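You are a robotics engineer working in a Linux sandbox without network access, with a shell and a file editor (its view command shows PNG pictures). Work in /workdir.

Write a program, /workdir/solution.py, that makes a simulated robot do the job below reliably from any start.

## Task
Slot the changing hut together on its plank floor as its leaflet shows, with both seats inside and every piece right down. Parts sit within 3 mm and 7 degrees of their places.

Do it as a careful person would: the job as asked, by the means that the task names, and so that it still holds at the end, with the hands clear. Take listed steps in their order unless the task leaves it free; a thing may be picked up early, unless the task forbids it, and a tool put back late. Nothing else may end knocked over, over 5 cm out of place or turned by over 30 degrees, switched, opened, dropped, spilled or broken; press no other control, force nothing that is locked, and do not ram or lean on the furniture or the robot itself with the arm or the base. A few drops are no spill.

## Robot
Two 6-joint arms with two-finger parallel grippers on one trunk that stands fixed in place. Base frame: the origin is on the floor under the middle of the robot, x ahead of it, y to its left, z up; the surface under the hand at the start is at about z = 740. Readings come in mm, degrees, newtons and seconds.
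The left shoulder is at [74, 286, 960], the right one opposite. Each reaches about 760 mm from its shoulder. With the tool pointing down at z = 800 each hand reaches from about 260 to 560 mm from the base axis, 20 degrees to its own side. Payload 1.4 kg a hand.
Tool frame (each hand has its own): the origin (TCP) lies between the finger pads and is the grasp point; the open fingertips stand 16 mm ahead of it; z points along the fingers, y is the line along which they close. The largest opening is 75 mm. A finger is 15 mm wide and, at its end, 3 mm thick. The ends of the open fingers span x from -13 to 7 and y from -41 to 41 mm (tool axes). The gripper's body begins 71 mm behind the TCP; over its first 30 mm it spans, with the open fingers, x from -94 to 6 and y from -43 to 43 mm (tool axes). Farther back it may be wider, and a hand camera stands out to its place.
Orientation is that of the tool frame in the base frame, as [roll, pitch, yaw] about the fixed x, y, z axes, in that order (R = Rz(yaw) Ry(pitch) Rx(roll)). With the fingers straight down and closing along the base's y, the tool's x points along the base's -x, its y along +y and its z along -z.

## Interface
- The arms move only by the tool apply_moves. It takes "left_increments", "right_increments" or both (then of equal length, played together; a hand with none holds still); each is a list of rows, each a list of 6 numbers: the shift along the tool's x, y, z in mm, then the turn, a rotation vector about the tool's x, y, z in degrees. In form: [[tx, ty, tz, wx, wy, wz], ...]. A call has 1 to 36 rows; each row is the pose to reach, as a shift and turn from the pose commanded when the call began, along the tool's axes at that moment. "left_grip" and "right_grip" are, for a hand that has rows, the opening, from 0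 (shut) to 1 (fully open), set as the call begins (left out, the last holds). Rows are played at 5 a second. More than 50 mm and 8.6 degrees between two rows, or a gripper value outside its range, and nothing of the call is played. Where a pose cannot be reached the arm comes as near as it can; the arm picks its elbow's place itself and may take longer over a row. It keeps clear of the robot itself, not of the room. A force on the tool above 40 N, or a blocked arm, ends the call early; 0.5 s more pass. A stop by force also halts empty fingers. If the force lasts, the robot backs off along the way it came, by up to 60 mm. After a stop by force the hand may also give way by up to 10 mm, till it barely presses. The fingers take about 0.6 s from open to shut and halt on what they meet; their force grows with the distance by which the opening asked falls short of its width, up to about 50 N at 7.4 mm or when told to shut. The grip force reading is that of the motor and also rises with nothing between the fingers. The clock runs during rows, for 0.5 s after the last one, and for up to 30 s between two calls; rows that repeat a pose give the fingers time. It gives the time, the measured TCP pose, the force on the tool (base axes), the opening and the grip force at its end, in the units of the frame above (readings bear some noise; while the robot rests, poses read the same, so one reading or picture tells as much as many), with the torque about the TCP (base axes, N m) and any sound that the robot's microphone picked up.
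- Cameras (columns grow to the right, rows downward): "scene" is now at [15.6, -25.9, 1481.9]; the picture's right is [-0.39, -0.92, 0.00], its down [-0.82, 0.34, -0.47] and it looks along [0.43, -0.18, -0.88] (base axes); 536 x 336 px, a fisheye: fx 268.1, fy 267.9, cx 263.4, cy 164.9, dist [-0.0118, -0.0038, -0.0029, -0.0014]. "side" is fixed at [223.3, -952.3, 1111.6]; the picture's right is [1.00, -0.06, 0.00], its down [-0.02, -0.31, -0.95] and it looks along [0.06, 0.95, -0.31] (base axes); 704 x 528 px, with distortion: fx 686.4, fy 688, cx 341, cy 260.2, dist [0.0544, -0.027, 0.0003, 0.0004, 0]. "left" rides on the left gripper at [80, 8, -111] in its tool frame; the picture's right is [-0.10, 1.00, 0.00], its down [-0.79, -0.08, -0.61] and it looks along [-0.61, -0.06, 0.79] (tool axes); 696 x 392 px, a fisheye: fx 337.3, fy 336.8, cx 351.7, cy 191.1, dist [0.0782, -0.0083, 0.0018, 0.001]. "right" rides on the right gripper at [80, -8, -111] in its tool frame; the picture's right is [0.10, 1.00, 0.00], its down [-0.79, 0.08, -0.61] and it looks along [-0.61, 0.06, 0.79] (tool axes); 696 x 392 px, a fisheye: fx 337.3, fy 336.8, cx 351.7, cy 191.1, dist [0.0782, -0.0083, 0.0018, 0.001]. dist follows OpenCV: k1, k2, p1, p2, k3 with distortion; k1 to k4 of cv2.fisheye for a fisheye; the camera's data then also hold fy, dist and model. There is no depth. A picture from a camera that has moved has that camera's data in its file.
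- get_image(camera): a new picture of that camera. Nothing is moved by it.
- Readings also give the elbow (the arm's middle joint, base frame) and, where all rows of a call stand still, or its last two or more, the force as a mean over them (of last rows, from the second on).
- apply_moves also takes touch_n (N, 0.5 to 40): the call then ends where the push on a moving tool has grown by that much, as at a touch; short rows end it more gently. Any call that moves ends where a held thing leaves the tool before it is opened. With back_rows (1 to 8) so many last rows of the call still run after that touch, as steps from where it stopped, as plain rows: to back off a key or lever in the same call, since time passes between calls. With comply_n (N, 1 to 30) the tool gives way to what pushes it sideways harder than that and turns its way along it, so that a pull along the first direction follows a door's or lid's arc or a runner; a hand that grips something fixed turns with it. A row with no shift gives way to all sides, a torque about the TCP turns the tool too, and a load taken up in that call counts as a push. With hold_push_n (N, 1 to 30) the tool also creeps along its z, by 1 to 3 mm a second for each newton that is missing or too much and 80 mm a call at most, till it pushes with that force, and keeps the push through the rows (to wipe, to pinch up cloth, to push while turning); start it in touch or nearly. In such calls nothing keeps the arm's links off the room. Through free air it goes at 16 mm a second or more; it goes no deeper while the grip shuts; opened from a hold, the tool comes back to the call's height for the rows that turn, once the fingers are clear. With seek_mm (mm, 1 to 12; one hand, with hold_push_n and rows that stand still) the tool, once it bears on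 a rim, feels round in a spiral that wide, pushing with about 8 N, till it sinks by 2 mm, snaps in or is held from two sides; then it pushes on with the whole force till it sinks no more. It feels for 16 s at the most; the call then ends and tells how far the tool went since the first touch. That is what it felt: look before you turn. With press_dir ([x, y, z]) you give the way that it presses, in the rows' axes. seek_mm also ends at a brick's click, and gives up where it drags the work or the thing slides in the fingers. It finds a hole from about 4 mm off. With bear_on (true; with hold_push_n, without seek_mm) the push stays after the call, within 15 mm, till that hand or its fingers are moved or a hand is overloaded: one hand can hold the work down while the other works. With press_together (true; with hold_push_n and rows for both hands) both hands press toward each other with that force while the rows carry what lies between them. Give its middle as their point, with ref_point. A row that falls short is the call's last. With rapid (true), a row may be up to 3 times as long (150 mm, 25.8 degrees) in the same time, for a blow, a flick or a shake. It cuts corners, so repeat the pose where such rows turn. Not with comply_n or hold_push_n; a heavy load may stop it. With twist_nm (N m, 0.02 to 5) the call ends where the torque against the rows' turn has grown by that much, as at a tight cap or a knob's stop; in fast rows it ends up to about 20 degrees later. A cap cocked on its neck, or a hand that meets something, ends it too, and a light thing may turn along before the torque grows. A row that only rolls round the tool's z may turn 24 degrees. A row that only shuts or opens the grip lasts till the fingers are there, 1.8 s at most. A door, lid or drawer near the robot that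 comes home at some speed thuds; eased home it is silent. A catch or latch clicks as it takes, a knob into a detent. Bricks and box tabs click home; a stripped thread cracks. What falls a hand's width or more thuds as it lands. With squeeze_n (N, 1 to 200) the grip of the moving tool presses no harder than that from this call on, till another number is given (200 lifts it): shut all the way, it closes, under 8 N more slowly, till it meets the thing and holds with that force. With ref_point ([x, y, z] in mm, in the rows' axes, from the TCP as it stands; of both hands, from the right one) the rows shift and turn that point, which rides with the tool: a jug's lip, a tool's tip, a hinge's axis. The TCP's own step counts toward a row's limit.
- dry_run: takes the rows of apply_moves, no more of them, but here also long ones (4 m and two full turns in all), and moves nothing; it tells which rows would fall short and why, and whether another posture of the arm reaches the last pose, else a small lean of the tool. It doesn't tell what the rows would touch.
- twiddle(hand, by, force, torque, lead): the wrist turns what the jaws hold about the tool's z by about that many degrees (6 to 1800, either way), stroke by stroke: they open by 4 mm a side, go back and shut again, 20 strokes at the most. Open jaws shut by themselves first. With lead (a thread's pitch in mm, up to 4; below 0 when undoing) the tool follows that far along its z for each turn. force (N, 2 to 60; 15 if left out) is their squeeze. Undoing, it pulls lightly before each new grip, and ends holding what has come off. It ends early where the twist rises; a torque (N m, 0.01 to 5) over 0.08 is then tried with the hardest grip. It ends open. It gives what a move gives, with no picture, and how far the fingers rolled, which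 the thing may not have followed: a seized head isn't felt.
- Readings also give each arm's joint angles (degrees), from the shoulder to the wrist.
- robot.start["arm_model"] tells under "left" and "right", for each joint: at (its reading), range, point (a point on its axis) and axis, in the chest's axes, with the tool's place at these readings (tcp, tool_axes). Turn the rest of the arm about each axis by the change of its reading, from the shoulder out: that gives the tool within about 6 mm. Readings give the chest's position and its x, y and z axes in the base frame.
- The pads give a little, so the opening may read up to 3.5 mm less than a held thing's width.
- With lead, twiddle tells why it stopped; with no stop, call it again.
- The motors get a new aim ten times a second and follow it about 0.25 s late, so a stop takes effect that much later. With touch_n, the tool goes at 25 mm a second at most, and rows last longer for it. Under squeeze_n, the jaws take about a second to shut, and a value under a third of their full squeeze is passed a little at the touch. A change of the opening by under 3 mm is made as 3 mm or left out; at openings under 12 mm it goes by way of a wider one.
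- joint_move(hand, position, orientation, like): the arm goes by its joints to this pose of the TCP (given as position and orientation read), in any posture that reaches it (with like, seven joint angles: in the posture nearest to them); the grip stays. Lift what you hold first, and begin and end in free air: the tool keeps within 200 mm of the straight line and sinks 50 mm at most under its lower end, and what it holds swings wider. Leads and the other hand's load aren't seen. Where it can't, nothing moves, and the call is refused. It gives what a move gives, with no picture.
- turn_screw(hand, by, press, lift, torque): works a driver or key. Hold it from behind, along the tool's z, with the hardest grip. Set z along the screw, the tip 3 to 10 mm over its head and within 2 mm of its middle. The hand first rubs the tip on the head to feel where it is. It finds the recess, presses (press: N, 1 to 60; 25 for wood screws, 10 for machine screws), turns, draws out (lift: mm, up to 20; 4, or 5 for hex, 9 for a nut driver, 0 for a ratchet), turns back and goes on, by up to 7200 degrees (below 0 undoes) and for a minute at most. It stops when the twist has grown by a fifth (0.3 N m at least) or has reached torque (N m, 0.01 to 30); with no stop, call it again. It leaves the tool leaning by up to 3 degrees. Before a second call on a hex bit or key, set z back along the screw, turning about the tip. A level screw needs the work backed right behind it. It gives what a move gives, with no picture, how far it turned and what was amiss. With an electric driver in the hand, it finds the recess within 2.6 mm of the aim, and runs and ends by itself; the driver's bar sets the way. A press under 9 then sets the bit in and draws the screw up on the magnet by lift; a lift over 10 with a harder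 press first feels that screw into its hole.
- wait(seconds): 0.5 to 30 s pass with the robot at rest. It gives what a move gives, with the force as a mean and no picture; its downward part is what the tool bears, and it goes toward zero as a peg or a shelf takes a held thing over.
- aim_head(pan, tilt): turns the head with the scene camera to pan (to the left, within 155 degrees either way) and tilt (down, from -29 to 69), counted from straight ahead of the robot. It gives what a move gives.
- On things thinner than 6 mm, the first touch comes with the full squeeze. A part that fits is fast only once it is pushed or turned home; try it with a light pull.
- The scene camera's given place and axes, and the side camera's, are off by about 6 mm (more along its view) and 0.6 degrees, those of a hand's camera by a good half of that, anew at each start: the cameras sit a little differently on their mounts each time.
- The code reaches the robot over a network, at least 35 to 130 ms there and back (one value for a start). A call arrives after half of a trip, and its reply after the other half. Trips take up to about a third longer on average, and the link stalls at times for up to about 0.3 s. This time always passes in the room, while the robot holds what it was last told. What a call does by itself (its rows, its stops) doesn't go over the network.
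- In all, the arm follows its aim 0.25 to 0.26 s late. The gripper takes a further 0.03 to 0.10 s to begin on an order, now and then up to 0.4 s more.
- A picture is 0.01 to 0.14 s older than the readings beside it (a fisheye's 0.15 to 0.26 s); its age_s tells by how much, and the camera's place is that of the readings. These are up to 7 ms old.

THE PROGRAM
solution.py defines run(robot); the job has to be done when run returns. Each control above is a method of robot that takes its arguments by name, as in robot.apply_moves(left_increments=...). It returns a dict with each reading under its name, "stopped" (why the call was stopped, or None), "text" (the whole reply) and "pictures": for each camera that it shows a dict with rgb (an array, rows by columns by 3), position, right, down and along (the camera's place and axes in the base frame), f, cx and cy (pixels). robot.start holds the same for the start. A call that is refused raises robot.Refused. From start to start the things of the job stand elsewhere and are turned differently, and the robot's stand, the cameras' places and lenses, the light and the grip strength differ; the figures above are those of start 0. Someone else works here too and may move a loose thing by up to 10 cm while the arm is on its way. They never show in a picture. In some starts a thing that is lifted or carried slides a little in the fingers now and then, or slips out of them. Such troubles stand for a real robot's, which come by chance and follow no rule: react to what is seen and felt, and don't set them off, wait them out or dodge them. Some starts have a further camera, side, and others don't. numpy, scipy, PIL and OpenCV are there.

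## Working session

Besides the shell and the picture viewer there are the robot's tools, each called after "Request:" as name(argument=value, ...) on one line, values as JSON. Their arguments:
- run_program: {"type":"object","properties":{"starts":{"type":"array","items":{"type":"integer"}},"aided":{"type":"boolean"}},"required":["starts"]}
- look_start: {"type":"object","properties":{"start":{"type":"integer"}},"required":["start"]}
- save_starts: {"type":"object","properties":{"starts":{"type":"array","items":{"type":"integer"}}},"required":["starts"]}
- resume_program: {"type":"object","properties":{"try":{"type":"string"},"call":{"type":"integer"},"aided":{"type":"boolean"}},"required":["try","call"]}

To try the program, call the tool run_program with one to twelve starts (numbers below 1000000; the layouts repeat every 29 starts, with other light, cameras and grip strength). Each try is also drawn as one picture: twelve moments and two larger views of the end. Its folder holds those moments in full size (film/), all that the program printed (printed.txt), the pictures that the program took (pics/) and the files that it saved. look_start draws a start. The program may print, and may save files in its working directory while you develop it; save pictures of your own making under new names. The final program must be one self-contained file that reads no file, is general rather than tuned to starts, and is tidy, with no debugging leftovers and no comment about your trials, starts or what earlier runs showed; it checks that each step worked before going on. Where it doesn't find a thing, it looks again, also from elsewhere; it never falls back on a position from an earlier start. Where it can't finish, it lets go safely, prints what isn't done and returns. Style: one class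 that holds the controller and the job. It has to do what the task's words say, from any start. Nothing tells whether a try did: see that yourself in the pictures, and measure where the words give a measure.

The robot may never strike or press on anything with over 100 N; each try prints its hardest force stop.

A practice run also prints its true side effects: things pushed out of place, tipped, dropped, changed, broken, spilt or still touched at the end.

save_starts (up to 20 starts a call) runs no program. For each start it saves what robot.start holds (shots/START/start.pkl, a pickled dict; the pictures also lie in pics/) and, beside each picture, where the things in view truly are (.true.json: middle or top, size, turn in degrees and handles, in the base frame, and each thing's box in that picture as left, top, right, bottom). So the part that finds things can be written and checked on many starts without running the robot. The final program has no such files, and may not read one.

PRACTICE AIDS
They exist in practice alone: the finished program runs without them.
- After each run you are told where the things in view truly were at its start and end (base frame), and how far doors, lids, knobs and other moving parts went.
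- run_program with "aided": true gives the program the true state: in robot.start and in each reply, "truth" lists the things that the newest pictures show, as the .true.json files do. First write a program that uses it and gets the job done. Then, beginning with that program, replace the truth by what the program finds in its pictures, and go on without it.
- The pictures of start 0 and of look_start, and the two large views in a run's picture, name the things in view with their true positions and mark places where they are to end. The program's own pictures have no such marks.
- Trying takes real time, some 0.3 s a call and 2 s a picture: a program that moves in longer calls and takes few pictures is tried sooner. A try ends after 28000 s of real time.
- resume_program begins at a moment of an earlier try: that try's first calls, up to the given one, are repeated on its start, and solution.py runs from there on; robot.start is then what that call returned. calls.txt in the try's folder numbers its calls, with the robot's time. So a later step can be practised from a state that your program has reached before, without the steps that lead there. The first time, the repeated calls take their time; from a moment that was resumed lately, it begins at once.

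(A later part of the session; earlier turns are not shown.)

```bash
cd /workdir; cat dev/src/00_head.py dev/src/05_kit.py dev/src/07_pieces.py
```

```text
"""Slots the changing hut together on its plank floor.

The program carries a drawing of the kit. It renders that drawing for a camera
and fits the edges to the picture, which gives the true place of the hand and of
each piece. Lengths are in mm and angles in degrees. Poses are 4 x 4 matrices in
the work board's frame (origin in the middle of the plank floor's top as it lies at
first, x to its back, z up) unless they are called readings, which are in the
robot's base frame.
"""
from contextlib import contextmanager, suppress
from itertools import product
from types import SimpleNamespace as Record

import cv2
import numpy as np
from scipy.spatial import ConvexHull
from scipy.spatial.distance import cdist
from scipy.spatial.transform import Rotation

inv = np.linalg.inv
norm = np.linalg.norm

JOINTS = [0, 1, 3, 4, 5, 6]                         # the readings that belong to real joints
FRICTION = np.array([.45, .33, .9, .75, .8, .74])   # how far each joint trails its command
DRAG = np.array([0, .115, 0, .3, 0, 0])             # and how much further for each unit of its load
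NEUTRAL = np.array([20., 20, 95, 60, 90, 0])
PARKED = np.array([-35., -15, 105, 65, 90, 0])
SAME = np.eye(4)
LIFT = 28                                           # how far a piece is lifted before it is carried
EASY_REACH = 575                                    # how far ahead a hand can hold a wall without leaning
Trouble = RuntimeError                              # a step did not work, and has to be tried again


# ------------------------------------------------------------------- poses

def frame(at=(0, 0, 0), turn=(0, 0, 0)):
    """The pose with this origin and this rotation vector."""
    pose = np.eye(4)
    pose[:3, :3] = cv2.Rodrigues(np.radians(np.asarray(turn, float)))[0]
    pose[:3, 3] = at
    return pose


def six(pose):
    """A pose as its origin and rotation vector."""
    return np.concatenate([pose[:3, 3], np.degrees(cv2.Rodrigues(pose[:3, :3])[0][:, 0])])


def difference(pose, other):
    """The shift and turn that lead from one pose to the other, along the board's axes."""
    step = six(other @ inv(pose))
    step[:3] = other[:3, 3] - pose[:3, 3]
    return step


def displaced(pose, step):
    """The pose after a shift and turn along the board's axes."""
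    return frame(pose[:3, 3] + step[:3], step[3:]) @ frame(-pose[:3, 3]) @ pose


def nudged(pose, step):
    """The pose after a shift and turn along its own axes."""
    return pose @ frame(step[:3], step[3:])


def raised(pose, height):
    return frame((0, 0, height)) @ pose


def withdrawn(tool):
    return tool @ frame((0, 0, -60))


def apply(pose, points):
    return np.asarray(points) @ pose[:3, :3].T + pose[:3, 3]


def flat(x, y, z, yaw=0):
    return frame((x, y, z), (0, 0, yaw))


def between(path, marks, places):
    """The rows of a path, which lie at these marks, interpolated at other places."""
    return np.stack([np.interp(places, marks, column) for column in np.transpose(path)], 1)


def cross(a, b):
    return a[..., [1, 2, 0]] * b[..., [2, 0, 1]] - a[..., [2, 0, 1]] * b[..., [1, 2, 0]]


def twists(axes, points, at):
    """The shift and turn at a place for one degree about each axis, as columns."""
    return np.vstack([np.radians(cross(axes, at - points)).T, axes.T])


def hand_pose(at, yaw=0, pitch=0, roll=0):
    """A tool pointing down, then rolled, pitched forward and yawed."""
    return frame(at, (0, 0, yaw)) @ frame(turn=(0, -pitch, 0)) @ frame(turn=(roll, 0, 0)) @ frame(turn=(0, 180, 0))


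def project(lens, points):
    """Pixels of points that are given in a fisheye camera's frame."""
    radius = np.hypot(points[..., 0], points[..., 1]) + 1e-9
    angle = np.arctan2(radius, points[..., 2])
    scale = angle * np.polyval(lens.poly, np.minimum(angle, 1.4) ** 2) / radius
    return points[..., :2] * scale[..., None] * lens.focal + lens.centre


def unproject(lens, pixels):
    """Rays with z = 1 through pixels of a fisheye camera."""
    plane = (np.asarray(pixels, float) - lens.centre) / lens.focal
    radius = norm(plane, axis=-1) + 1e-9
    angles = np.linspace(0, 1.4, 3000)
    angle = np.interp(radius, angles * np.polyval(lens.poly, angles ** 2), angles)
    return np.concatenate([plane * (np.tan(angle) / radius)[..., None], np.ones_like(radius)[..., None]], -1)


# ------------------------------------------------------------------ shapes

WOOD, PLANK, SEAM, TABLE = (210, 170, 110), (215, 180, 115), (165, 130, 80), (205, 160, 105)
GREY, CREAM, WHITE, BLACK = (190, 193, 188), (220, 208, 182), (228, 222, 215), (42, 42, 42)
TEAL, YELLOW, NAVY, GREEN = (45, 145, 128), (245, 180, 30), (28, 38, 50), (45, 110, 40)
PINK, PURPLE, RED, ORANGE = (215, 95, 135), (130, 70, 170), (195, 38, 32), (240, 115, 40)
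SLOT_WALL, SLOT_BED, DOWEL = (60, 42, 22), (110, 88, 55), (180, 130, 80)
PALETTE = [WOOD, TABLE, GREY, CREAM, BLACK, TEAL, YELLOW, GREEN, PINK, PURPLE, RED, ORANGE]

GROUND = [(-900, 900, -1200, 1200, -90, -22, TABLE), (-180, 140, -360, 360, -22, -16, GREY),
          (-150, 120, 145, 335, -16, -2, WOOD), (55, 128, -340, -150, -16, -2, WOOD)]
BEAM = (-80, 161, -435, 435, 790, 860)              # the robot's shoulder beam, shoulders and mast, in its base frame
TRUNK = [BEAM, (20, 105, 255, 345, 860, 1000), (20, 105, -345, -255, 860, 1000), (-120, 15, -75, 75, 860, 1600)]


def face(corners, colour, outward):
    """A convex face. With no colour it is an opening in what was drawn before."""
    corners = np.array(corners, float)
    normal = np.cross(corners, np.roll(corners, -1, 0)).sum(0)
    if norm(normal) < 1e-6:
        return []
    if normal @ outward < 0:
        corners, normal = corners[::-1], -normal
    return [(corners, normal / norm(normal), colour)]


def tube(ring, other, colour, sign=1):
    """The faces between two convex rings; with sign -1 they are seen from inside."""
    ring, other = np.array(ring, float), np.array(other, float)
    middle = (ring.mean(0) + other.mean(0)) / 2
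    quads = [np.array([ring[i - 1], ring[i], other[i], other[i - 1]]) for i in range(len(ring))]
    return [f for quad in quads for f in face(quad, colour, sign * (quad.mean(0) - middle))]


def solid(ring, other, colour):
    along = np.mean(other, 0) - np.mean(ring, 0)
    return tube(ring, other, colour) + face(ring, colour, -along) + face(other, colour, along)


def oblong(x0, x1, y0, y1, z):
    return [(x0, y0, z), (x1, y0, z), (x1, y1, z), (x0, y1, z)]


def box(x0, x1, y0, y1, z0, z1, colour):
    return solid(oblong(x0, x1, y0, y1, z0), oblong(x0, x1, y0, y1, z1), colour)


def circle(x, y, z, radius, count=16):
    return [(x + radius * np.cos(a), y + radius * np.sin(a), z) for a in np.arange(count) * 2 * np.pi / count]


def pit(mouth, throat, depth):
    """A blind hole whose mouth narrows to its throat."""
    bed = np.array(throat) * (1, 1, 0) + (0, 0, mouth[0][2] - depth)
    return (face(mouth, None, (0, 0, 1)) + tube(mouth, throat, WOOD, -1) + tube(throat, bed, SLOT_WALL, -1)
            + face(bed, SLOT_BED, (0, 0, 1)))


def slot(x, y, z, size_x, size_y, lead=1.2, depth=11):
    a, b = size_x / 2, size_y / 2
    return pit(oblong(x - a - lead, x + a + lead, y - b - lead, y + b + lead, z),
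               oblong(x - a, x + a, y - b, y + b, z - 2), depth)


def round_hole(x, y, z, radius, depth):
    return pit(circle(x, y, z, radius + 1.2), circle(x, y, z - 2, radius), depth)


def plate(bottom, top, colours, rim, stripe=1000):
    """A 3 mm plate in the x-z plane, from the right halves of its lower and upper outline."""
    bottom, top = (np.array([(-x, z) for x, z in half[::-1]] + half, float) for half in (bottom, top))
    cuts = [x for x in (np.arange(-9, 9) + .5) * stripe if abs(x) < top[-1, 0]]
    cuts = np.unique(np.round(np.r_[bottom[:, 0], top[:, 0], cuts], 3))
    faces = []
    for a, b in zip(cuts, cuts[1:]):
        corners = [(x, np.interp(x + inward, *line.T)) for x, inward, line in
                   ((a, 1e-4, bottom), (b, -1e-4, bottom), (b, -1e-4, top), (a, 1e-4, top))]
        colour = colours[round((a + b) / 2 / stripe) % len(colours)]
        for side in (-1, 1):
            faces += face([(x, 1.5 * side, z) for x, z in corners], colour, (0, side, 0))
    outline = np.vstack([bottom, top[::-1]])
    for (x0, z0), (x1, z1) in zip(outline, np.roll(outline, -1, 0)):
        faces += face([(x0, -1.5, z0), (x1, -1.5, z1), (x1, 1.5, z1), (x0, 1.5, z0)], rim, (z1 - z0, 0, x0 - x1))
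    return faces


def painted(corners, colour, layer):
    """A patch of paint on both sides of a plate; corners are (x, z, ...)."""
    return [f for side in (-1, 1)
            for f in face([(c[0], side * (1.5 + .02 * layer), c[1]) for c in corners], colour, (0, side, 0))]


def porthole(z, radius, ring):
    return painted(circle(0, z, 0, ring), CREAM, 1) + painted(circle(0, z, 0, radius), NAVY, 2)


def tab(half, width):
    return [(half - 2, -10), (half, -7), (half, 0), (width, 0)]


def gable_faces():
    top = [(0, 108), (36, 83.1), (38.2, 72), (38.2, 38), (41.8, 38), (41.8, 72), (44, 77.5), (52, 72)]
    return plate(tab(25, 52), top, (CREAM, TEAL), CREAM, 10.4) + porthole(70, 8.2, 11)


def wall_faces(colours, doorway):
    notch = [(-4.5, 0), (-1.9, 7), (-1.9, 38), (1.9, 38), (1.9, 7), (4.5, 0)]
    bottom = notch[3:] + doorway + [(70 + x, z) for x, z in notch] + [(83, 0)]
    return plate(bottom, [(83, 76)], colours, CREAM, 10.4)


def door_faces(colour):
    return (plate(tab(11, 16), [(16, 56)], (colour,), CREAM) + porthole(42, 6, 8)
            + painted(oblong(-12, 12, 4, 25.5, 0), CREAM, 1) + painted(oblong(-11.2, 11.2, 4.8, 24.7, 0), colour, 2))


def fence_faces():
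    top = [(x + dx, z) for x in (0, 12, 24) for dx, z in ((-4, 19), (-4, 28), (0, 34), (4, 28), (4, 19))]
    return plate(tab(18, 28), top[2:-1], (CREAM,), CREAM)


def seat_faces():
    return box(-18, 18, -8, 8, 0, 24, WOOD) + box(-23, 23, -10, 10, 24, 28, ORANGE)


def roof_faces():
    faces = box(-75, 75, -7, 7, 45, 61, WHITE) + round_hole(0, 0, 61, 3.3, 14)
    for side in (-1, 1):
        section = [(0, 42.5), (side * 61.3, 0), (side * 63, 2.5), (0, 46.1)]
        faces += solid([(-88, y, z) for y, z in section], [(88, y, z) for y, z in section], RED)
        end = [(0, 42.5), (-26, 24.5), (26, 24.5)]
        faces += solid([(side * 73, y, z) for y, z in end], [(side * 76, y, z) for y, z in end], RED)
    return faces


def flag_faces():
    pennant = [[(x, y, z) for x, z in ((3, 44), (30, 53), (3, 62))] for y in (-.5, .5)]
    return (solid(circle(0, 0, 0, 3, 10), circle(0, 0, 62, 3, 10), DOWEL) + tube(*pennant, CREAM)
            + face(pennant[0], GREEN, (0, -1, 0)) + face(pennant[1], GREEN, (0, 1, 0)))


def floor_faces():
    faces = box(-95, 95, -110, 110, -16, 0, PLANK)
    for x in range(-84, 85, 12):
        faces += face(oblong(x - .3, x + .3, -110, 110, .02), SEAM, (0, 0, 1))
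    for side in (-1, 1):
        faces += (slot(30, 70 * side, 0, 50.6, 3.6) + slot(-31, 53 * side, 0, 22.6, 3.6)
                  + slot(-83, 72 * side, 0, 3.6, 36.6) + slot(50, 35 * side, 0, 16.6, 36.6))
    return faces + slot(30, 0, 0, 50.6, 3.6)


def board_faces():
    """The work board with its two racks."""
    slots = ([(60, y, 50.6, 3.6) for y in (170, 220, 270)] + [(-55, y, 22.6, 3.6) for y in (170, 220)]
             + [(-135, y, 3.6, 36.6) for y in (180, 270)] + [(x, -245, 3.6, 167) for x in (68, 115)])
    return ([f for *extent, colour in GROUND[1:] for f in box(*extent, colour)]
            + [f for x, y, *size in slots for f in slot(x, y, -2, *size)] + round_hole(-55, 290, -2, 3.3, 11))


def finger_faces(side):
    """One finger in the tool's frame, with its pad at y = 0."""
    sections = [(16, -6, 0, 3), (8, -14, 0, 3.8), (-14, -36, 1.5, 8.5), (-47, -90, 5, 23), (-61, -94, 4, 24.5)]
    rings = [oblong(back, 6, side * inner, side * outer, z) for z, back, inner, outer in sections]
    return [f for a, b in zip(rings, rings[1:]) for f in solid(a, b, BLACK)]


def palm_blocks():
    """The gripper's body, the wrist and the hand camera in the tool's frame."""
    return [box(-94, 6, -52, 52, -90, -61, BLACK), box(-74, -14, -30, 30, -205, -90, BLACK),
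            box(-14, 76, -10, 10, -128, -120, BLACK), box(74, 104, -22, 22, -138, -104, BLACK)]


def hull(points):
    """The planes of the convex hull of points."""
    return np.unique(ConvexHull(np.reshape(points, (-1, 3))).equations.round(4), axis=0)


def block(x0, x1, y0, y1, z0, z1):
    return hull(list(product((x0, x1), (y0, y1), (z0, z1))))


def skin(faces, spacing):
    """Points all over the faces."""
    points = []
    for corners, _, _ in faces:
        for triangle in (corners[[0, i - 1, i]] for i in range(2, len(corners))):
            count = int(2 * np.ptp(triangle, axis=0).max() / spacing) + 1
            a, b = np.tril_indices(count + 1)
            points.append(np.stack([count - a, a - b, b], 1) @ triangle / count)
    points = np.vstack(points)
    points = points[np.argsort(-norm(points - points.mean(0), axis=1))]
    return points[np.unique(np.floor(points / spacing), axis=0, return_index=True)[1]]


def shape(faces):
    """Faces packed for drawing."""
    rims = [(c[:, None] + (np.roll(c, -1, 0) - c)[:, None] * np.arange(4)[:, None] / 4).reshape(-1, 3)
            for c, _, _ in faces]
    return Record(rims=np.vstack(rims), starts=np.cumsum([0] + [len(r) for r in rims]),
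                  normals=np.array([n for _, n, _ in faces]), opening=[c is None for _, _, c in faces],
                  colours=np.array([c or BLACK for _, _, c in faces], float), planes=hull(np.vstack(rims)))


def body(mesh, pose, weight=0., masks=False):
    """A thing in the drawing. Its edges count with weight; one that masks hides the edges near its outline."""
    return Record(shape=mesh, pose=pose, weight=weight, masks=masks, score=0, count=0)


# ------------------------------------------------------------------ pieces

def grips_at(spots, width, best_pitch):
    """Ways to hold a piece across its y at these (x, z, cost), from either end and at many pitches."""
    return [Record(pose=hand_pose((x, 0, z), yaw, pitch), width=width, cost=cost + abs(pitch - best_pitch) / 15)
            for (x, z, cost), yaw, pitch in product(spots, (0, 180), range(-30, 71, 5))]


def seat_grips():
    """A seat is held across its top or, which also serves for a tipped one, by the ends of its top."""
    lengthwise = [Record(pose=hand_pose((0, 0, 26), yaw, pitch) @ frame((0, 0, -back)), width=46,
                         cost=1 + back / 6 + min(abs(pitch - 10), 45) / 15)
                  for yaw, pitch, back in product((90, -90), range(-115, 116, 5), (6, 11, 15))
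                  if back < 15 or abs(pitch) > 55]
    return grips_at([(0, 34, 0), (-14, 34, 1), (14, 34, 1)], 20, 10) + lengthwise


def piece(name, faces, colour, start, goals=(), grips=(), guides=(), **more):
    """A piece of the kit, with the poses in which it is in its place (goals).

    Each of its guides is something that it has to slip into or over: the heights over its place at which it meets
    it and is through, and how far to feel for it along x and y.
    """
    part = body(shape(faces), start)
    vars(part).update(dict(
        name=name, colour=colour, goals=goals, grips=grips, guides=guides, skin=skin(faces, 6), troubles=[],
        seen=start is not None,
        loose=start is None,    # no slot holds it
        lies=[],                # the ways it may rest when loose
        stops=[],               # places where it may wait for the other hand or for a new grip, the better kinds first
        host=None,              # the piece whose top it goes into
        trust=.2,               # the weight of its edges when a hand's place is found
        away=0,                 # how far in front of its place it is held first
        give=1.5,               # how far it may be tilted as it goes in
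        swivel=.4,              # how far it may be turned out of the plane of the pads
        play=False,             # its place does not centre it
        slack=(2.6, 4.5),       # how far beside its place it may end, and how far turned
        leeway=0), **more)      # how far the planning eases its limits for it
    part.feet = part.skin[part.skin[:, 2] < part.skin[:, 2].min() + 1]
    return part


def leaflet_steps():
    """The pieces in the order of the leaflet, with their places in the racks and in the hut."""
    floor = piece("plank floor", floor_faces(), PLANK, SAME, trust=1)
    floor_slot = [(10, 5, 1.5, 3.5)]
    tipped = [frame((0, 0, 8), (turn, 0, 0)) for turn in (85, -85)]
    leaning = [frame((0, 0, abs(lean) / 7), (lean, 0, 0)) for lean in (0, 12, -12)]
    spots = list(product([(-45, 0, 0), (-135, -60, -16), (-135, 60, -16)], range(0, 360, 30)))
    seats = [piece("seat", seat_faces(), ORANGE, None, [flat(50, y, -11, yaw) for yaw in (90, -90)], seat_grips(),
                   [(11, 7.5, 3, 3)], lies=[SAME] + tipped, swivel=2.5,
                   stops=[[flat(*at, yaw) @ lie for lie in lies for at, yaw in spots] for lies in (leaning, tipped)])
             for y in (35, -35)]
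    gables = [piece("gable", gable_faces(), TEAL, flat(60, 220 + 50 * i, -2), [flat(30, 70 * i, 0)],
                    grips_at([(0, 90, 0), (15, 80, 1), (-15, 80, 1)], 3, 10), floor_slot,
                    stops=[[flat(30, 70 * j, 0) for j in range(i + 1, 2)]]) for i in (-1, 0, 1)]
    along = [(x, z, abs(x) / 25 + (z - 66) / 6) for x in range(-70, 71, 10) for z in (66, 73, 80)]
    walls = [piece(name, wall_faces(colours, doorway), colours[1], flat(rack, -245, -13, 90), [flat(x, 0, 0, 90)],
                   grips_at(along, 3, 10), [(83, 68, 0, 3.5), (38, 30, 12, 0)], give=6)
             for name, colours, doorway, rack, x in (
                 ("plain wall", (CREAM, TEAL), [], 115, 70),
                 ("doorway wall", (WHITE, YELLOW), [(19, 0), (19, 58), (51, 58), (51, 0)], 68, -10))]
    corner = [(0, 46, 0), (-7, 48, .3), (-11, 52, .8), (-12, 57, 1.5), (-16, 55, 2.5)]
    doors = [piece(name, door_faces(colour), colour, flat(-55, rack, -2), [flat(-31, y, 0)], grips_at(corner, 3, 20),
                   floor_slot, away=15, stops=[[flat(60, 220, -3), flat(60, 170, -3)]])
             for name, colour, rack, y in (("purple door", PURPLE, 220, -53), ("pink door", PINK, 170, 53))]
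    fences = [piece("fence", fence_faces(), CREAM, flat(-135, rack, -2, 90), [flat(-83, y, 0, 90)],
                    grips_at([(0, 24, 0)], 3, 10), floor_slot, stops=[[flat(-83, -y, 0, 90)]] * (y < 0))
              for rack, y in ((180, -72), (270, 72))]
    roof = piece("roof", roof_faces(), RED, None, [flat(30, .7, 65.5, yaw) for yaw in (90, -90)],
                 grips_at([(x, 61.5, abs(x) / 20) for x in range(-60, 61, 20)], 14, 10), [(19, 11, 6, 0)],
                 lies=[SAME], trust=1, give=3, play=True, slack=(2, 4.5))
    droop = frame(turn=(0, 2, 0))       # half as far as the flag leans toward its pennant when it is let go
    racked, *turned = [flat(-55, 290, -13, yaw) @ droop for yaw in (90, -90, -45, 0)]
    flag = piece("flag", flag_faces(), GREEN, racked @ droop, [flat(30, 0, 114, -90) @ droop],
                 grips_at([(0, 38, 0), (0, 48, 1)], 6, 25), [(13, 8, 0, 0)],
                 stops=[turned], host=roof, swivel=2, play=True)
    return [floor] + seats + gables + walls + doors + fences + [roof, flag]
```

```bash
cd /workdir; cat dev/src/15_arms.py dev/src/17_plan.py
```

```text
    # ---------------------------------------------------------------- arms

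    def arm_of(self, name):
        """An arm's geometry, and what is known so far of how its true place differs from its readings."""
        start = self.robot.start
        model = start["arm_model"][name]
        chest, tool = frame(start["chest position"]), frame(model["tcp"])
        chest[:3, :3], tool[:3, :3] = (Rotation.from_matrix(np.transpose(axes)).as_matrix()
                                       for axes in (start["chest axes"], model["tool_axes"]))
        axes, limits = np.array(model["axis"])[JOINTS], np.array(model["range"])[JOINTS]
        doubts = [2] * 6 + [0, .3, .4, 1.5, 1.5, 0] + [.5] * 6 + [0] * 6 + [1.5] * 3 + [.4] * 3
        arm = Record(name=name, chest=chest, flange=tool, axes=axes / norm(axes, axis=1, keepdims=True),
                     points=np.array(model["point"])[JOINTS], rest=np.array(model["at"])[JOINTS],
                     low=limits[:, 0] + (3, 3, 25, 2, 3, 3), high=limits[:, 1] - (3, 3, 3, 2, 3, 3),
                     errors=np.zeros(len(doubts)), doubt=np.diag(np.square(doubts)), rest_error=np.zeros(6),
                     seen=NEUTRAL, mounted=False, part=None, hold=None)
        self.read(arm, start)
        arm.aim = arm.angles
        arm.mount = inv(self.posture(arm, arm.angles).read) @ self.base @ self.view_of(name, start["pictures"][name]).reading
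        return arm

    def posture(self, arm, angles):
        """Where the motors put the tool at these angles (read), and where it then truly is (tool)."""
        pose, axes, points = self.base @ arm.chest, np.empty((6, 3)), np.empty((6, 3))
        for i, turn in enumerate(angles - arm.rest):
            axes[i], points[i] = pose[:3, :3] @ arm.axes[i], apply(pose, arm.points[i])
            joint = frame(turn=arm.axes[i] * turn)
            joint[:3, 3] = arm.points[i] - joint[:3, :3] @ arm.points[i]
            pose = pose @ joint
        read = pose @ arm.flange
        rates = twists(axes, points, read[:3, 3])
        masses = np.array([points[2], points[3], apply(read, (-35, 0, -100))])
        levers = cross(axes[:, None], masses - points[:, None])[..., 2]
        loads = (levers * (np.arange(6)[:, None] < (2, 3, 6))).sum(1) / 100
        shifts, own = np.eye(6), np.zeros((6, 6))
        shifts[:, 3:] = twists(np.eye(3), 0, read[:3, 3])
        own[:3, :3] = own[3:, 3:] = read[:3, :3]
        terms = np.hstack([rates, rates * loads, rates * (angles - NEUTRAL) / 100, shifts, own])
        nearness = np.exp(-((angles - arm.seen) ** 2).sum() / 40 ** 2)
        return Record(read=read, tool=displaced(read, terms @ arm.errors + nearness * arm.rest_error),
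                      axes=axes, points=points, rates=rates, terms=terms, friction=FRICTION + DRAG * np.abs(loads))

    def spread(self, arm):
        """How far the tool may be from where it is thought to be, as a covariance."""
        terms = self.posture(arm, arm.angles).terms
        return terms @ arm.doubt @ terms.T + np.diag(np.square([.9] * 3 + [.3] * 3))

    def learn(self, arm, tool, improve):
        """Takes note of the tool's true pose; with improve, also of the joints' offsets and sag that it tells of."""
        posture = self.posture(arm, arm.angles)
        error = difference(posture.read, tool)
        if improve:
            gain = arm.doubt @ posture.terms.T @ inv(self.spread(arm))
            arm.errors = arm.errors + gain @ (error - posture.terms @ arm.errors)
            arm.doubt = arm.doubt - gain @ posture.terms @ arm.doubt
        arm.rest_error, arm.seen = error - posture.terms @ arm.errors, arm.angles
        self.update(arm)

    def update(self, arm):
        arm.tool = self.posture(arm, arm.angles).tool
        if arm.part:
            arm.part.pose = arm.tool @ arm.hold

    def read(self, arm, reply):
        """Takes an arm's readings. The tool's pose is read more finely than the joints, so it refines them."""
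        pose = frame(reply[arm.name + "_position"])
        pose[:3, :3] = Rotation.from_euler("xyz", reply[arm.name + "_orientation"], degrees=True).as_matrix()
        angles = np.array(reply[arm.name + "_joint angles"])[JOINTS]
        posture = self.posture(arm, angles)
        miss = posture.rates.T @ difference(posture.read, self.base @ pose)
        arm.angles = angles + np.linalg.solve(posture.rates.T @ posture.rates + np.eye(6), miss)
        arm.gap = reply[arm.name + "_finger_gap"]
        self.update(arm)

    def solve(self, arm, goal, angles=NEUTRAL, hold=SAME):
        """Joint angles that bring the tool, or what it holds, to the goal, and the miss. At a limit the turn gives way."""
        weights = np.array([1, 1, 1, .3, .3, .3])
        for turn in range(30):
            posture = self.posture(arm, angles)
            pose = posture.tool @ hold
            miss, rates = difference(pose, goal), twists(posture.axes, posture.points, pose[:3, 3]) * weights[:, None]
            for _ in range(4):
                step = np.linalg.solve(rates.T @ rates + 1e-3 * np.eye(6), rates.T @ (miss * weights))
                blocked = (angles <= arm.low) & (step < 0) | (angles >= arm.high) & (step > 0)
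                if not blocked.any():
                    break
                rates[:, blocked] = 0
            size = np.abs(step).max()
            angles = np.clip(angles + step * 20 / max(size, 20), arm.low, arm.high)
            if size < .02 or turn > 8 and size < .01 * norm(miss):
                break
        return angles, miss

    # -------------------------------------------------------------- moving

    def play(self, arm, path, **options):
        """Commands one set of joint angles after the other, with rows between them where a step is too long."""
        path = [arm.aim] + list(path)
        path = [angles for a, b, step in zip(path, path[1:], np.diff(self.lengths(arm, path)))
                for angles in np.linspace(a, b, int(step / 41) + 2)[1:]]
        for first in range(0, len(path), 36):
            command = inv(self.posture(arm, arm.aim).read)
            rows = [six(command @ self.posture(arm, angles).read).tolist() for angles in path[first:first + 36]]
            try:
                reply = self.robot.apply_moves(**{arm.name + "_increments": rows}, **options)
            except self.robot.Refused as refusal:
                raise Trouble(f"the {arm.name} arm refused a move ({refusal})") from None
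            arm.aim = path[first + len(rows) - 1]
            for each in self.arms:
                self.read(each, reply)
            if reply["stopped"] or "out of reach" in reply["text"]:
                short = norm(difference(self.posture(arm, arm.aim).tool, arm.tool)[:3])
                self.anchor(arm)
                if reply["stopped"] or short > 15:
                    raise Trouble(f"the {arm.name} arm stopped short ({reply['stopped'] or 'out of reach'})")

    def anchor(self, arm):
        """Sends an arm to where it has stopped, so that its command is known again."""
        arm.aim = arm.angles
        pose, like = inv(self.base) @ self.posture(arm, arm.aim).read, np.zeros(7)
        like[JOINTS] = arm.aim
        with suppress(self.robot.Refused):
            self.robot.joint_move(hand=arm.name, position=pose[:3, 3].tolist(), like=like.tolist(),
                                  orientation=Rotation.from_matrix(pose[:3, :3]).as_euler("xyz", degrees=True).tolist())

    def relax(self, arm):
        """Commands an arm to where it is, so that it stops pressing."""
        self.play(arm, [arm.angles])

    def lengths(self, arm, path):
        """The way along a path, in mm, with a degree counted as 5 mm."""
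        poses = [self.posture(arm, angles).read for angles in path]
        steps = np.array([difference(a, b) for a, b in zip(poses, poses[1:])]).reshape(-1, 2, 3)
        return np.r_[0, np.cumsum((norm(steps, axis=2) * (1, 5)).max(1) + 1e-6)]

    def follow(self, arm, path, pace):
        """Goes along a path by about pace mm a row, leading each joint by what its friction holds it back."""
        lengths = self.lengths(arm, path)
        if lengths[-1] < 1:
            return
        speeds = np.ones(int(lengths[-1] / pace) + 3)
        speeds[[0, -1]], speeds[[1, -2]] = .3, .7
        rows = between(path, lengths, np.r_[0, np.cumsum(speeds)] * lengths[-1] / speeds.sum())
        rows = [row + .9 * self.posture(arm, row).friction * np.clip(step / .03, -1, 1)
                for row, step in zip(rows[1:], np.diff(rows, axis=0))]
        self.play(arm, rows + [rows[-1], path[-1]])

    def shake(self, arm, path, swings):
        """Goes along a short path, swinging the joints to and fro so that friction does not hold them off it."""
        posture, count = self.posture(arm, path[-1]), 4 * swings
        axes, ticks = posture.axes, np.arange(count + 8)
        signs = np.sign([1, 1, -axes[1] @ axes[2], -axes[1] @ axes[3], 1, -axes[0] @ axes[5] + 1e-9])
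        sizes = np.interp(ticks, (0, count, count + 8), (1.4, 1.15, .7)) * np.resize([-1, -1, 1, 1], len(ticks))
        rows = between(path, np.linspace(0, count, len(path)), ticks) + sizes[:, None] * signs * posture.friction
        self.play(arm, list(rows) + [path[-1]])

    def line(self, arm, angles, goal, hold=SAME):
        """Joint angles along the straight line from a posture to a goal."""
        start = self.posture(arm, angles).tool @ hold
        step, path = difference(start, goal), [angles]
        for share in np.linspace(0, 1, int(norm(step[:3]) / 15) + 2)[1:]:
            path.append(self.solve(arm, displaced(start, share * step), path[-1], hold)[0])
        return path

    def glide(self, arm, goal, hold=SAME, pace=8):
        """Brings the tool, or what it holds, straight and slowly to the goal."""
        self.follow(arm, self.line(arm, arm.aim, goal, hold), pace)

    def reach(self, arm, goal):
        """Glides the tool along its fingers to the goal, and takes a new run-up while it comes to rest off it."""
        aim = goal
        for allowed in 2, 2.5, 3, 3.5, 6:
            self.glide(arm, aim @ frame((0, 0, -18)))
            self.glide(arm, aim, pace=3)
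            miss = apply(inv(goal), arm.tool[:3, 3])
            if norm(miss) < allowed:
                return
            if miss[2] < -12:
                break
            aim = aim @ frame(-.7 * miss)
        raise Trouble("something is in the fingers' way")

    def travel(self, arm, angles):
        """Takes an arm to a posture by a clear way, after the other arm has made room."""
        for mover, goal in [(self.other(arm), PARKED)] * (angles is not PARKED) + [(arm, angles)]:
            if np.abs(mover.aim - goal).max() > .5:
                path = self.route(mover, goal)
                if path is None:
                    raise Trouble(f"the {mover.name} arm has no clear way")
                self.follow(mover, path, 28)

    def fingers(self, arm, gap, **options):
        self.play(arm, [arm.aim] * 3, **{arm.name + "_grip": min(gap / 75, 1)}, **options)

    def other(self, arm):
        return self.arms[arm is self.arms[0]]

    # ------------------------------------------------------------ planning

    def hand(self, tool, gap):
        """The bodies of a gripper. A narrow gap lies in the fingers' shadow, so it is drawn shut."""
        fingers = [body(mesh, tool @ frame((0, side * width / 2, 0)), masks=True)
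                   for width in [gap] + [0] * int(gap < 8) for side, mesh in self.finger.items()]
        return fingers + [body(mesh, tool, masks=True) for mesh in self.palm]

    def bulk(self, arm, angles, gap):
        """An arm as convex solids, with the room that the other arm has to leave it."""
        posture = self.posture(arm, angles)
        joints = np.vstack([posture.points[0] - (0, 0, 60), posture.points[1:5]])
        cube = np.array(list(product((-1, 1), repeat=3)))
        ball = np.vstack([cube / np.sqrt(3), np.eye(3), -np.eye(3)])
        return ([b.shape.planes @ inv(b.pose) - (0, 0, 0, 28) for b in self.hand(posture.tool, gap)]
                + [hull(joints[i:i + 2, None] + 75 * ball) for i in range(4)])

    def obstacles(self, without=None):
        """The table with all that stands on it, room for the leaflet and the other toys, and the robot's body.

        The table and the board are taken a little smaller, as the fingertips may brush them.
        """
        leaflet = hull([(x, y, z) for y in (-900, 900) for x, z in ((140, -22), (340, 245), (340, -22))])
        fixed = [block(*extent[:6]) + (0, 0, 0, 2) for extent in GROUND] + [leaflet, block(-400, 400, -900, -475, -22, 90)]
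        return (fixed + [block(*extent) @ inv(self.base) for extent in TRUNK]
                + [p.shape.planes @ inv(p.pose) for p in self.parts if p is not without and p.pose is not None])

    @staticmethod
    def distance(points, solids):
        """For each point, about how far it is from the nearest solid."""
        planes = np.vstack(solids).astype("f4")
        heights = planes[:, :3] @ points.T.astype("f4") + planes[:, 3:]
        ends = np.cumsum([len(s) for s in solids])
        return np.min([heights[end - len(s):end].max(0) for s, end in zip(solids, ends)], 0)

    def hand_skin(self, gap):
        return np.vstack([points + (0, side * gap / 2, 0) for side, points in self.finger_skin.items()] + [self.palm_skin])

    def own_room(self, posture, gap):
        """How far a hand, as it is commanded, stays from where the robot stops it for its beam and upper arm."""
        hand = apply(posture.read, self.hand_skin(gap))
        upper_arm = np.vstack([posture.points[0], np.linspace(*posture.points[1:3], 14)])
        return min(self.distance(apply(inv(self.base), hand), [self.beam.shape.planes]).min() - 6,
                   cdist(hand, upper_arm).min() - 52)

    def clearance(self, arm, angles, gap, solids, load=False):
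        """The room around an arm, and with load around its piece. Wrist and camera are to keep more than the fingers."""
        posture, hand = self.posture(arm, angles), self.hand_skin(gap)
        links = np.vstack([np.linspace(*posture.points[i:i + 2], 8) for i in (2, 3)])
        points = [apply(posture.tool, hand), links]
        margins = [np.clip(-hand[:, 2] / 15, 0, 8), np.full(len(links), 45)]
        if load and arm.part:
            points.append(apply(posture.tool @ arm.hold, arm.part.skin))
            margins.append(np.zeros(len(points[-1])))
        room, own = (self.distance(np.vstack(points), solids) - np.concatenate(margins)).min(), self.own_room(posture, gap)
        return room if own > 0 else min(room, own)

    def route(self, arm, angles, others=()):
        """A low way up, across and down that keeps clear of everything and of these other solids, or None."""
        other = self.other(arm)
        solids = self.obstacles(arm.part) + self.bulk(other, other.angles, other.gap) + list(others)
        rooms = [self.clearance(arm, end, arm.gap, solids, True) for end in (arm.aim, angles)]
        front = apply(self.base, (BEAM[1], 0, 0))[0]
        best, least = None, -12
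        for height in 85, 110, 140, 170, 200, 240, 280, 50, -50:
            legs = []
            for end in arm.aim, angles:
                pose = self.posture(arm, end).tool
                rise = max(height - pose[2, 3], 0)
                forward = np.clip(front + 130 - pose[0, 3], 0, max(rise - 20, 0))
                legs.append(self.line(arm, end, frame((forward, 0, rise)) @ pose) if rise else [end])
            count = int(np.abs(legs[0][-1] - legs[1][-1]).max() / 2.5) + 2
            path = legs[0][:-1] + list(np.linspace(legs[0][-1], legs[1][-1], count)) + legs[1][-2::-1]
            ways = self.lengths(arm, path)
            needs = np.minimum(np.minimum(rooms[0] + .2 * ways, rooms[1] + .2 * (ways[-1] - ways)) - 2, 20)
            spare = 0
            for i in np.random.default_rng(0).permutation(len(path)):
                room = self.clearance(arm, path[i], arm.gap, solids, True)
                spare = min(spare, room - needs[i] if room >= min(needs[i], 4) else -np.inf)
                if spare <= least:
                    break
            if spare > least:
                best, least = path, spare
            if least > -1:
                break
        return best

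    def opening(self, arm, part, grip, angles):
        """How far to open the fingers round a piece: half way to where they would touch something else."""
        solids = self.obstacles(part)
        touch = next((spare for spare in range(24, 72, 4) if self.clearance(arm, angles, grip.width + spare, solids) < 0), 72)
        return grip.width + touch / 2

    @staticmethod
    def hover(part, goal):
        """Where a piece is held, clear of everything, to be looked at before it is put down."""
        return frame((-part.away, 0, part.guides[0][0] + 17)) @ goal

    @staticmethod
    def lifted(part, tool):
        """The tool after a piece is lifted: a loose one along the fingers, any other straight out of its slot."""
        return tool @ frame((0, 0, -LIFT)) if part.loose else raised(tool, LIFT)

    def stations(self, arm, tool, above):
        """Gives the joint angles and the miss for the tool at a grip, above it, and drawn back from it."""
        angles = NEUTRAL
        for pose in tool, above, withdrawn(tool):
            angles, miss = self.solve(arm, pose, angles)
            yield angles, miss

    def rate(self, arm, part, tool, above, width, give, care):
        """The postures at one end of a move and their cost: how tilted and stretched they are, and how tight the room."""
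        cost, postures = 0, []
        for (angles, miss), tilt, weight in zip(self.stations(arm, tool, above), (give, give + 5, 20), (1, .3, 0)):
            reached = norm(miss[:3]) < 1 and norm(miss[3:]) < tilt + part.leeway
            room = self.clearance(arm, angles, width + 12, self.obstacles(part)) + part.leeway if reached else 0
            if room < .5:
                return Record(cost=np.inf)
            cost += weight * (care * (max(75 - angles[2], 0) / 18) ** 2 + 8 / (room + 1)) + 8 * norm(miss[3:]) / tilt
            cost += 2 * max(1 - self.own_room(self.posture(arm, angles), width + 24) / 16, 0) ** 2
            postures.append(angles)
        return Record(cost=cost, postures=postures)

    def taking(self, arm, part, grip, source):
        """A move's first half. Close to the beam the hand may lean away from it, as far as the piece can follow."""
        cramped = (inv(self.base) @ source)[0, 3] < BEAM[1] + 90
        ways = []
        for lean in (0,) if not cramped else (0, 10, 20) if part.loose else (0, 4):
            approach = grip.pose @ frame((0, 0, lean / 4), (np.copysign(lean, (source @ grip.pose)[0, 1]), 0, 0))
            tool = source @ approach
            way = self.rate(arm, part, tool, self.lifted(part, tool), grip.width, 16 - lean / 2, .7)
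            vars(way).update(arm=arm, part=part, grip=grip, source=source, approach=approach, cost=way.cost + lean / 3)
            ways.append(way)
        return min(ways, key=lambda way: way.cost)

    def placing(self, arm, part, grip, goal):
        """A move's second half."""
        return self.rate(arm, part, goal @ grip.pose, self.hover(part, goal) @ grip.pose, grip.width, part.give, 1)

    def moves(self, part, source, goals, limit, known):
        """The moves that take a piece to one of these goals for less than the limit. known keeps the rated halves."""
        def half(rate, place):
            key = rate, arm.name, id(grip), id(place)
            if key not in known:
                known[key] = rate(arm, part, grip, place) if (place @ grip.pose)[2, 2] < -.3 else Record(cost=np.inf)
            return known[key]

        for grip, arm in product([grip for grip in part.grips if grip.cost + 1 < limit], self.arms):
            for goal in goals:
                if self.final(part, goal) and grip.cost + half(self.placing, goal).cost >= limit:
                    continue
                move = half(self.taking, source)
                if grip.cost + move.cost >= limit:
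                    break
                cost = grip.cost + move.cost + half(self.placing, goal).cost
                if cost < limit:
                    yield Record(**dict(vars(move), goal=goal, cost=cost))

    @staticmethod
    def final(part, goal):
        return any(goal is place for place in part.goals)

    def free(self, part, stops):
        """Those of the stops where the piece would stand clear of the others."""
        solids = self.obstacles(part)
        return [stop for stop in stops if self.distance(apply(raised(stop, 22), part.skin), solids).min() > 3]

    def plan(self, part):
        """A piece's next move: the first of a way whose moves are as easy as can be, with as little leeway as will do."""
        known = {}
        for part.leeway, limit in (0, 4), (0, 6), (0, 8), (0, 11), (2, 11), (0, 15), (0, 99), (2, 99), (5, 99):
            move = self.next_move(part, limit, known.setdefault(part.leeway, {}))
            if move:
                return move
        raise Trouble("no hand can take it to its place")

    def next_move(self, part, limit, known):
        """A move to the piece's place or, with a lower limit for each further move, to a stop from which it can go on."""
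        def best(goals):
            return min(self.moves(part, part.pose, goals, limit, known), key=lambda move: move.cost, default=None)

        move, onward = best(part.goals), part.goals
        for kind in [] if move else part.stops:
            limit, stops = limit - 2, [stop for stop in self.free(part, kind) if norm(difference(part.pose, stop)) > 15]
            for stop in stops:
                if (first := best([stop])) and any(self.moves(part, stop, onward, limit, known)):
                    return first
            onward = onward + stops
        return move

    def viewpoints(self, arm, point, solids, yaws, pitches, distances, sides=(0,)):
        """Clear postures in which a hand's camera sees the point just below the open fingers, or to a side of them."""
        for yaw, pitch, side in product(yaws, pitches, sides):
            turn = hand_pose((0, 0, 0), yaw, pitch)
            for distance in distances:
                sight = arm.mount[:3, 3] + distance * np.array([-.41, side, .91]) / np.hypot(1, side)
                angles, miss = self.solve(arm, frame(point - apply(turn, sight)) @ turn)
                if norm(miss) < 5 and self.clearance(arm, angles, 75, solids) > 25:
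                    yield angles
                    break

    def lookouts(self, arm, point, yaws, pitches):
        """Viewpoints that keep the hand above anything that may lie on the table unseen."""
        solids = self.obstacles() + [block(-300, 200, -500, 500, -20, 60)]
        return self.viewpoints(arm, point, solids, yaws, pitches, (290, 340, 400))

    def way_to_watch(self, move):
        """The free hand's way to where its camera best sees what the working hand's own camera can't, or None."""
        arm, watcher, part, grip = move.arm, self.other(move.arm), move.part, inv(move.arm.hold)
        busy = [solid for angles, _ in self.stations(arm, move.goal @ grip, self.hover(part, move.goal) @ grip)
                for solid in self.bulk(arm, angles, 45)]
        busy += [part.shape.planes @ inv(pose) for pose in (move.goal, self.hover(part, move.goal))]
        pose = raised(move.goal, part.guides[-1][0] + 10)
        tool = pose @ grip
        things = [(part.shape, pose)] + [(b.shape, b.pose) for b in self.hand(tool, move.grip.width) + [self.beam] + [
            p for p in self.parts if p is not part and p.pose is not None and norm(p.pose[:2, 3]) < 150]]
        point = apply(pose, (0, 0, part.skin[:, 2].mean() / 2))

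        def worth(angles):
            seat = self.posture(watcher, angles).tool
            camera = seat @ watcher.mount
            own = [(b.shape, b.pose) for b in self.hand(seat, 75)]
            seen = (self.render(self.lenses[watcher.name], camera, things + own)[2] == 0).sum()
            sight = (point - camera[:3, 3]) / norm(point - camera[:3, 3])
            return np.sqrt(seen) * (.3 + abs(sight @ tool[:3, 1]))

        inward = -np.sign(self.posture(watcher, NEUTRAL).points[0, 1] - self.base[1, 3])
        postures = self.viewpoints(watcher, point, self.obstacles(part) + busy, inward * np.arange(-20, 131, 25),
                                   (10, 25, 40), (210, 260, 320, 380), (-.45, 0, .45))
        postures = sorted(postures, key=worth, reverse=True)[2 * len(part.troubles):]
        paths = (self.route(watcher, angles, busy) for angles in postures[:12])
        return next((path for path in paths if path), None)
```

```bash
cd /workdir; cat dev/src/25_seeing.py dev/src/90_run.py
```

```text
    # -------------------------------------------------------------- seeing

    def picture(self, camera):
        return self.view_of(camera, self.robot.get_image(camera=camera)["pictures"][camera])

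    def find_board(self):
        """Finds the work board in the head's picture. The robot's own beam shows how the camera truly sits."""
        for pan, tilt, turn in (0, 69, 6), (-15, 62, 12), (15, 62, 18):
            self.robot.aim_head(pan=pan, tilt=tilt)
            view = self.picture("scene")
            results = []
            for yaw, x, y in product((0, -turn, turn), (360, 440, 520), (-120, -30, 60)):
                view.pose = view.reading
                board, floor = (body(thing.shape, flat(x, y, 762, yaw), 1) for thing in (self.board, self.floor))
                beam = body(self.beam.shape, SAME, 0, True)
                scene = [(view, [board, floor, beam])]
                self.fit(scene, [self.unknown(board.pose, (20, 20, 2, .2, .2, 1.5), board, floor)], True, (5, 3))
                beam.weight = .5
                self.fit(scene, [self.unknown(board.pose, (15, 15, 1, .1, .1, 1), board, floor),
                                 self.unknown(view.pose, (5, 5, 7, .5, .5, .5), view)], False, (8, 4, 3))
                results.append((self.share([board, floor]), board.pose))
            score, pose = max(results, key=lambda result: result[0])
            if score > .45:
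                self.base = self.beam.pose = inv(pose)
                for arm in self.arms:
                    arm.doubt = arm.doubt + np.diag(np.square([0] * 18 + [7] * 3 + [.5] * 3 + [0] * 6))
                    self.update(arm)
                return
        raise Trouble("the work board is not to be seen")

    @staticmethod
    def share(bodies):
        """The share of these bodies' edges that the last fit has found."""
        return sum(b.score * b.count for b in bodies) / max(sum(b.count for b in bodies), 1)

    def find_camera(self, arm):
        """Finds how a hand's camera sits, from the open fingers in its picture."""
        view = self.picture(arm.name)
        view.pose = arm.mount
        hand = self.hand(SAME, arm.gap)
        for finger in hand[:2]:
            finger.weight = 1
        self.fit([(view, hand)], [self.unknown(SAME, (3, 3, 3, .05, .05, .05), view)], True, (6, 3))
        if min(finger.score for finger in hand[:2]) > .55:
            arm.mount, arm.mounted = view.pose, True

    def look(self, arms, part=None, spread=None, improve=True):
        """Takes a picture with each of these hands, and finds where the hands and, within spread, the piece truly are.

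        Gives the views. A piece that is not recognised keeps its pose and no longer counts as seen.
        """
        views = [self.picture(arm.name) for arm in arms]
        hands = {arm.name: self.hand(arm.tool, arm.gap) for arm in self.arms}
        parts = [p for p in self.parts if p.pose is not None]
        bodies = [self.board, self.beam] + parts + [b for hand in hands.values() for b in hand]
        floor = self.floor.pose

        def weigh(scenery, chosen):
            self.board.weight = scenery
            for p in parts:
                p.masks = p is part or not p.seen or self.holder(p) is not None
                p.weight = chosen * (p is part) if p.masks else scenery * (.01 if p.loose else p.trust)

        places = []
        for arm, view in zip(arms, views):
            weigh(1, 0)
            places.append(self.find_hand(arm, view, bodies, hands[arm.name]))
            for p in parts:
                if places[-1].found and (p.loose or p is self.floor) and p.count > 50 and p.score < .3:
                    p.seen = False
        if part:
            self.find_piece(part, spread, [(view, bodies) for view in views], dict(zip((a.name for a in arms), places)), weigh)
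        for arm, view, place in zip(arms, views, places):
            view.found = place.found
            if part and part.seen and arm.part is part:
                arm.hold = inv(place.pose) @ part.pose
            if place.found or part and part.seen:
                self.learn(arm, place.pose, improve and place.found)
            self.update(arm)
        self.carry_along(floor, part)
        self.lost = any(place.lost for place in places)
        return views

    def find_hand(self, arm, view, bodies, hand):
        """Moves a hand, with its camera and its piece, till the scene lies on its picture. The floor may have slid."""
        view.pose = arm.tool @ arm.mount
        moves = [view] + hand + [arm.part] * bool(arm.part)
        things, firm = moves + [self.floor], [b for b in bodies if b.weight >= 1]
        before = [thing.pose for thing in things]
        own = np.kron(np.eye(2), arm.tool[:3, :3])
        spread = np.linalg.cholesky(own.T @ self.spread(arm) @ own)
        best = Record(pose=arm.tool, left=spread, moves=moves, found=False, worth=.55, poses=before)
        for scale, slide in (1, .3), (2.5, .3), (1.5, 4):
            place = self.unknown(arm.tool, scale * spread, *moves)
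            floor = self.unknown(self.floor.pose, (slide, slide, 0, 0, 0, slide / 4), self.floor)
            self.fit([(view, bodies)], [place, floor], True, (6, 3) if norm(spread[:3]) < 5 else (8, 4, 3))
            vars(place).update(found=True, worth=self.share(firm) - .02 * (scale + slide - 1.3),
                               poses=[thing.pose for thing in things])
            if place.worth > best.worth and sum(b.count for b in firm) > 60:
                best = place
            for thing, pose in zip(things, before):
                thing.pose = pose
            if best is place and all(b.score > .6 for b in firm if b.count > 40):
                break
        for thing, pose in zip(things, best.poses):
            thing.pose = pose
        best.lost = not best.found and sum(b.count for b in firm) > 120
        return best

    def find_piece(self, part, spread, scenes, places, weigh):
        """Moves a piece till it lies on the pictures: at first alone, then together with the hands."""
        before, holder = part.pose, self.holder(part)
        for scenery in 0, 1:
            weigh(scenery, 1)
            shift = self.unknown(places[holder.name].pose if holder else part.pose, spread, part)
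            hands = [self.unknown(p.pose, p.left * (1 + 3 * scenery * p.found), *p.moves) for p in places.values()]
            self.fit(scenes, [shift] + hands, not scenery, (4, 3) if scenery else (7,))
            for place, moved in zip(places.values(), hands):
                place.pose = moved.pose
        part.seen = bool(part.score > .5 and part.count > 12)
        if not part.seen:
            part.pose = before

    def on_floor(self, pose):
        return (np.abs(inv(self.floor.pose) @ pose)[:2, 3] < (95, 110)).all()

    def carry_along(self, before, fitted):
        """Moves what is on the plank floor as the floor has moved, and the places on a piece as that piece has."""
        after, self.floor.pose = self.floor.pose, before
        shift = after @ inv(before)
        for part in self.steps:
            if part is not fitted and not part.loose and not self.holder(part) and self.on_floor(part.pose):
                part.pose = shift @ part.pose
            for place in filter(self.on_floor, part.goals + sum(part.stops, [])):
                place[:] = shift @ place
                if part.host and not part.host.loose:
                    place[:3, 3] = apply(part.host.pose, (0, 0, 48.5))
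        self.floor.pose = after

    def patches(self, view, colour):
        """The pixels whose hue is nearer to this colour than to any other of the scene."""
        palette = np.array([colour] + [c for c in PALETTE if c != colour], float)
        shades = self.tones((palette[:, None, None] * np.array([1, .7, .45])[:, None, None]).reshape(-1, 1, 3), .01)
        grey = np.abs(view.drawing - np.array(GREY)).max(2) < 3
        cast = np.median(view.tones[grey], 0) - self.tones(np.array([[GREY]]), 1)[0, 0] if grey.sum() > 500 else 0
        hues = (view.tones - cast)[..., 1:]
        nearest = np.argmin([((hues - shade) ** 2).sum(2) for shade in shades[:, 0, 1:]], 0)
        return cv2.morphologyEx((nearest < 3).astype("u1"), cv2.MORPH_OPEN, np.ones((2, 2)))

    def ground(self, x, y):
        tops = [top for x0, x1, y0, y1, _, top, _ in GROUND if x0 < x < x1 and y0 < y < y1]
        return 0 if self.on_floor(flat(x, y, 0)) else max(tops)

    def spot(self, part, arm, view):
        """Looks for a loose piece among the patches of its colour, trying each way that it may lie."""
        mask = self.patches(view, part.colour)
        others = [self.board, self.beam] + [p for p in self.parts if p.seen]
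        others = [body(b.shape, b.pose) for b in others] + self.hand(arm.tool, arm.gap)
        twins = [(p.shape, p.pose) for p in self.parts if p.colour == part.colour and p.seen]
        known = cv2.dilate((self.render(view.lens, view.pose, twins)[2][::2, ::2] >= 0).astype("u1"), np.ones((15, 15)))
        count, labels, stats, _ = cv2.connectedComponentsWithStats(cv2.dilate(mask * (1 - known), np.ones((7, 7))))
        painted_on = part.shape.rims[np.repeat((part.shape.colours == part.colour).all(1), np.diff(part.shape.starts))]
        best, most = None, .3
        for label in 1 + np.argsort(-stats[1:, cv2.CC_STAT_AREA])[:8]:
            patch = (labels == label) & (mask > 0)
            if patch.sum() < 60:
                continue
            rays = unproject(view.lens, np.argwhere(patch)[:, ::-1]) @ view.pose[:3, :3].T
            for lie in part.lies:
                level = apply(lie, painted_on).mean(0)
                points = view.pose[:3, 3] + rays * (level[2] - 18 - view.pose[2, 3]) / rays[:, 2:]
                x, y, _ = points.mean(0)
                if not (-300 < x < 200 and -480 < y < 480):
                    continue
                long = np.linalg.eigh(np.cov(points[:, :2].T))[1][:, 1]
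                pose = flat(x, y, self.ground(x, y), np.degrees(np.arctan2(long[1], long[0]))) @ frame(-level * (1, 1, 0))
                guess = body(part.shape, pose @ lie, 1)
                size = np.ptp(part.skin[:, 0])
                for spread in (size / 7, size / 7, 2, .1, .1, 6), (2, 2, 2, .5, .5, 2):
                    self.fit([(view, others + [guess])], [self.unknown(guess.pose @ inv(lie), spread, guess)], True, (5, 3))
                drawn = self.patches(Record(tones=self.tones(view.drawing, .6), drawing=view.drawing), part.colour)
                drawn = (drawn > known) & (cv2.dilate(patch.astype("u1"), np.ones((41, 41))) > 0)
                worth = guess.score * (guess.count > 20) * (drawn & patch).sum() / (drawn | patch).sum()
                if worth > most:
                    best, most = guess.pose, worth
        if best is not None:
            part.pose, part.seen, part.loose = best, True, True

    def survey(self):
        """Finds each piece whose place is not known."""
        for part in self.parts:
            if not part.seen and not self.holder(part):
                self.find(part)

    def find(self, part):
        """Looks for a piece where it was last, then from one lookout after the other, and notes what else turns up."""
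        left, right = self.arms
        spots = [(right, -110, -200), (right, -150, -360), (right, -140, -60), (right, -20, -330), (left, -120, 120),
                 (right, 40, -120), (left, 0, 260), (right, -170, -250), (right, -100, -420)]
        spots = [(arm, np.array([x, y, -16])) for arm, x, y in spots] * bool(part.lies)
        if part.pose is not None:
            middle = apply(part.pose, part.skin.mean(0))
            spots = [(arm, middle) for arm in (self.arms if middle[1] > 0 else (right, left))] + spots
        for (yaws, scale), (arm, point) in product((([0, 30, -30], 1), ([70, -70, 50, -50], 3)), spots):
            spread = (30, 30, .1, .1, .1, 6) if part is self.floor else np.multiply(scale, (3, 3, 2, 2, 2, 3))
            angles = None if arm.part else next(self.lookouts(arm, point, yaws, (-10, 5, 20, 35)), None)
            if angles is None:
                continue
            self.fingers(arm, 75)
            self.travel(arm, angles)
            view, = self.look([arm], None if part.pose is None else part, spread)
            for missing in self.steps:
                if view.found and missing.lies and not missing.seen and not self.holder(missing):
                    self.spot(missing, arm, view)
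            if part.seen:
                return
        raise Trouble(f"the {part.name} is not to be seen")

def run(robot):
    HutBuilder(robot).build()
```

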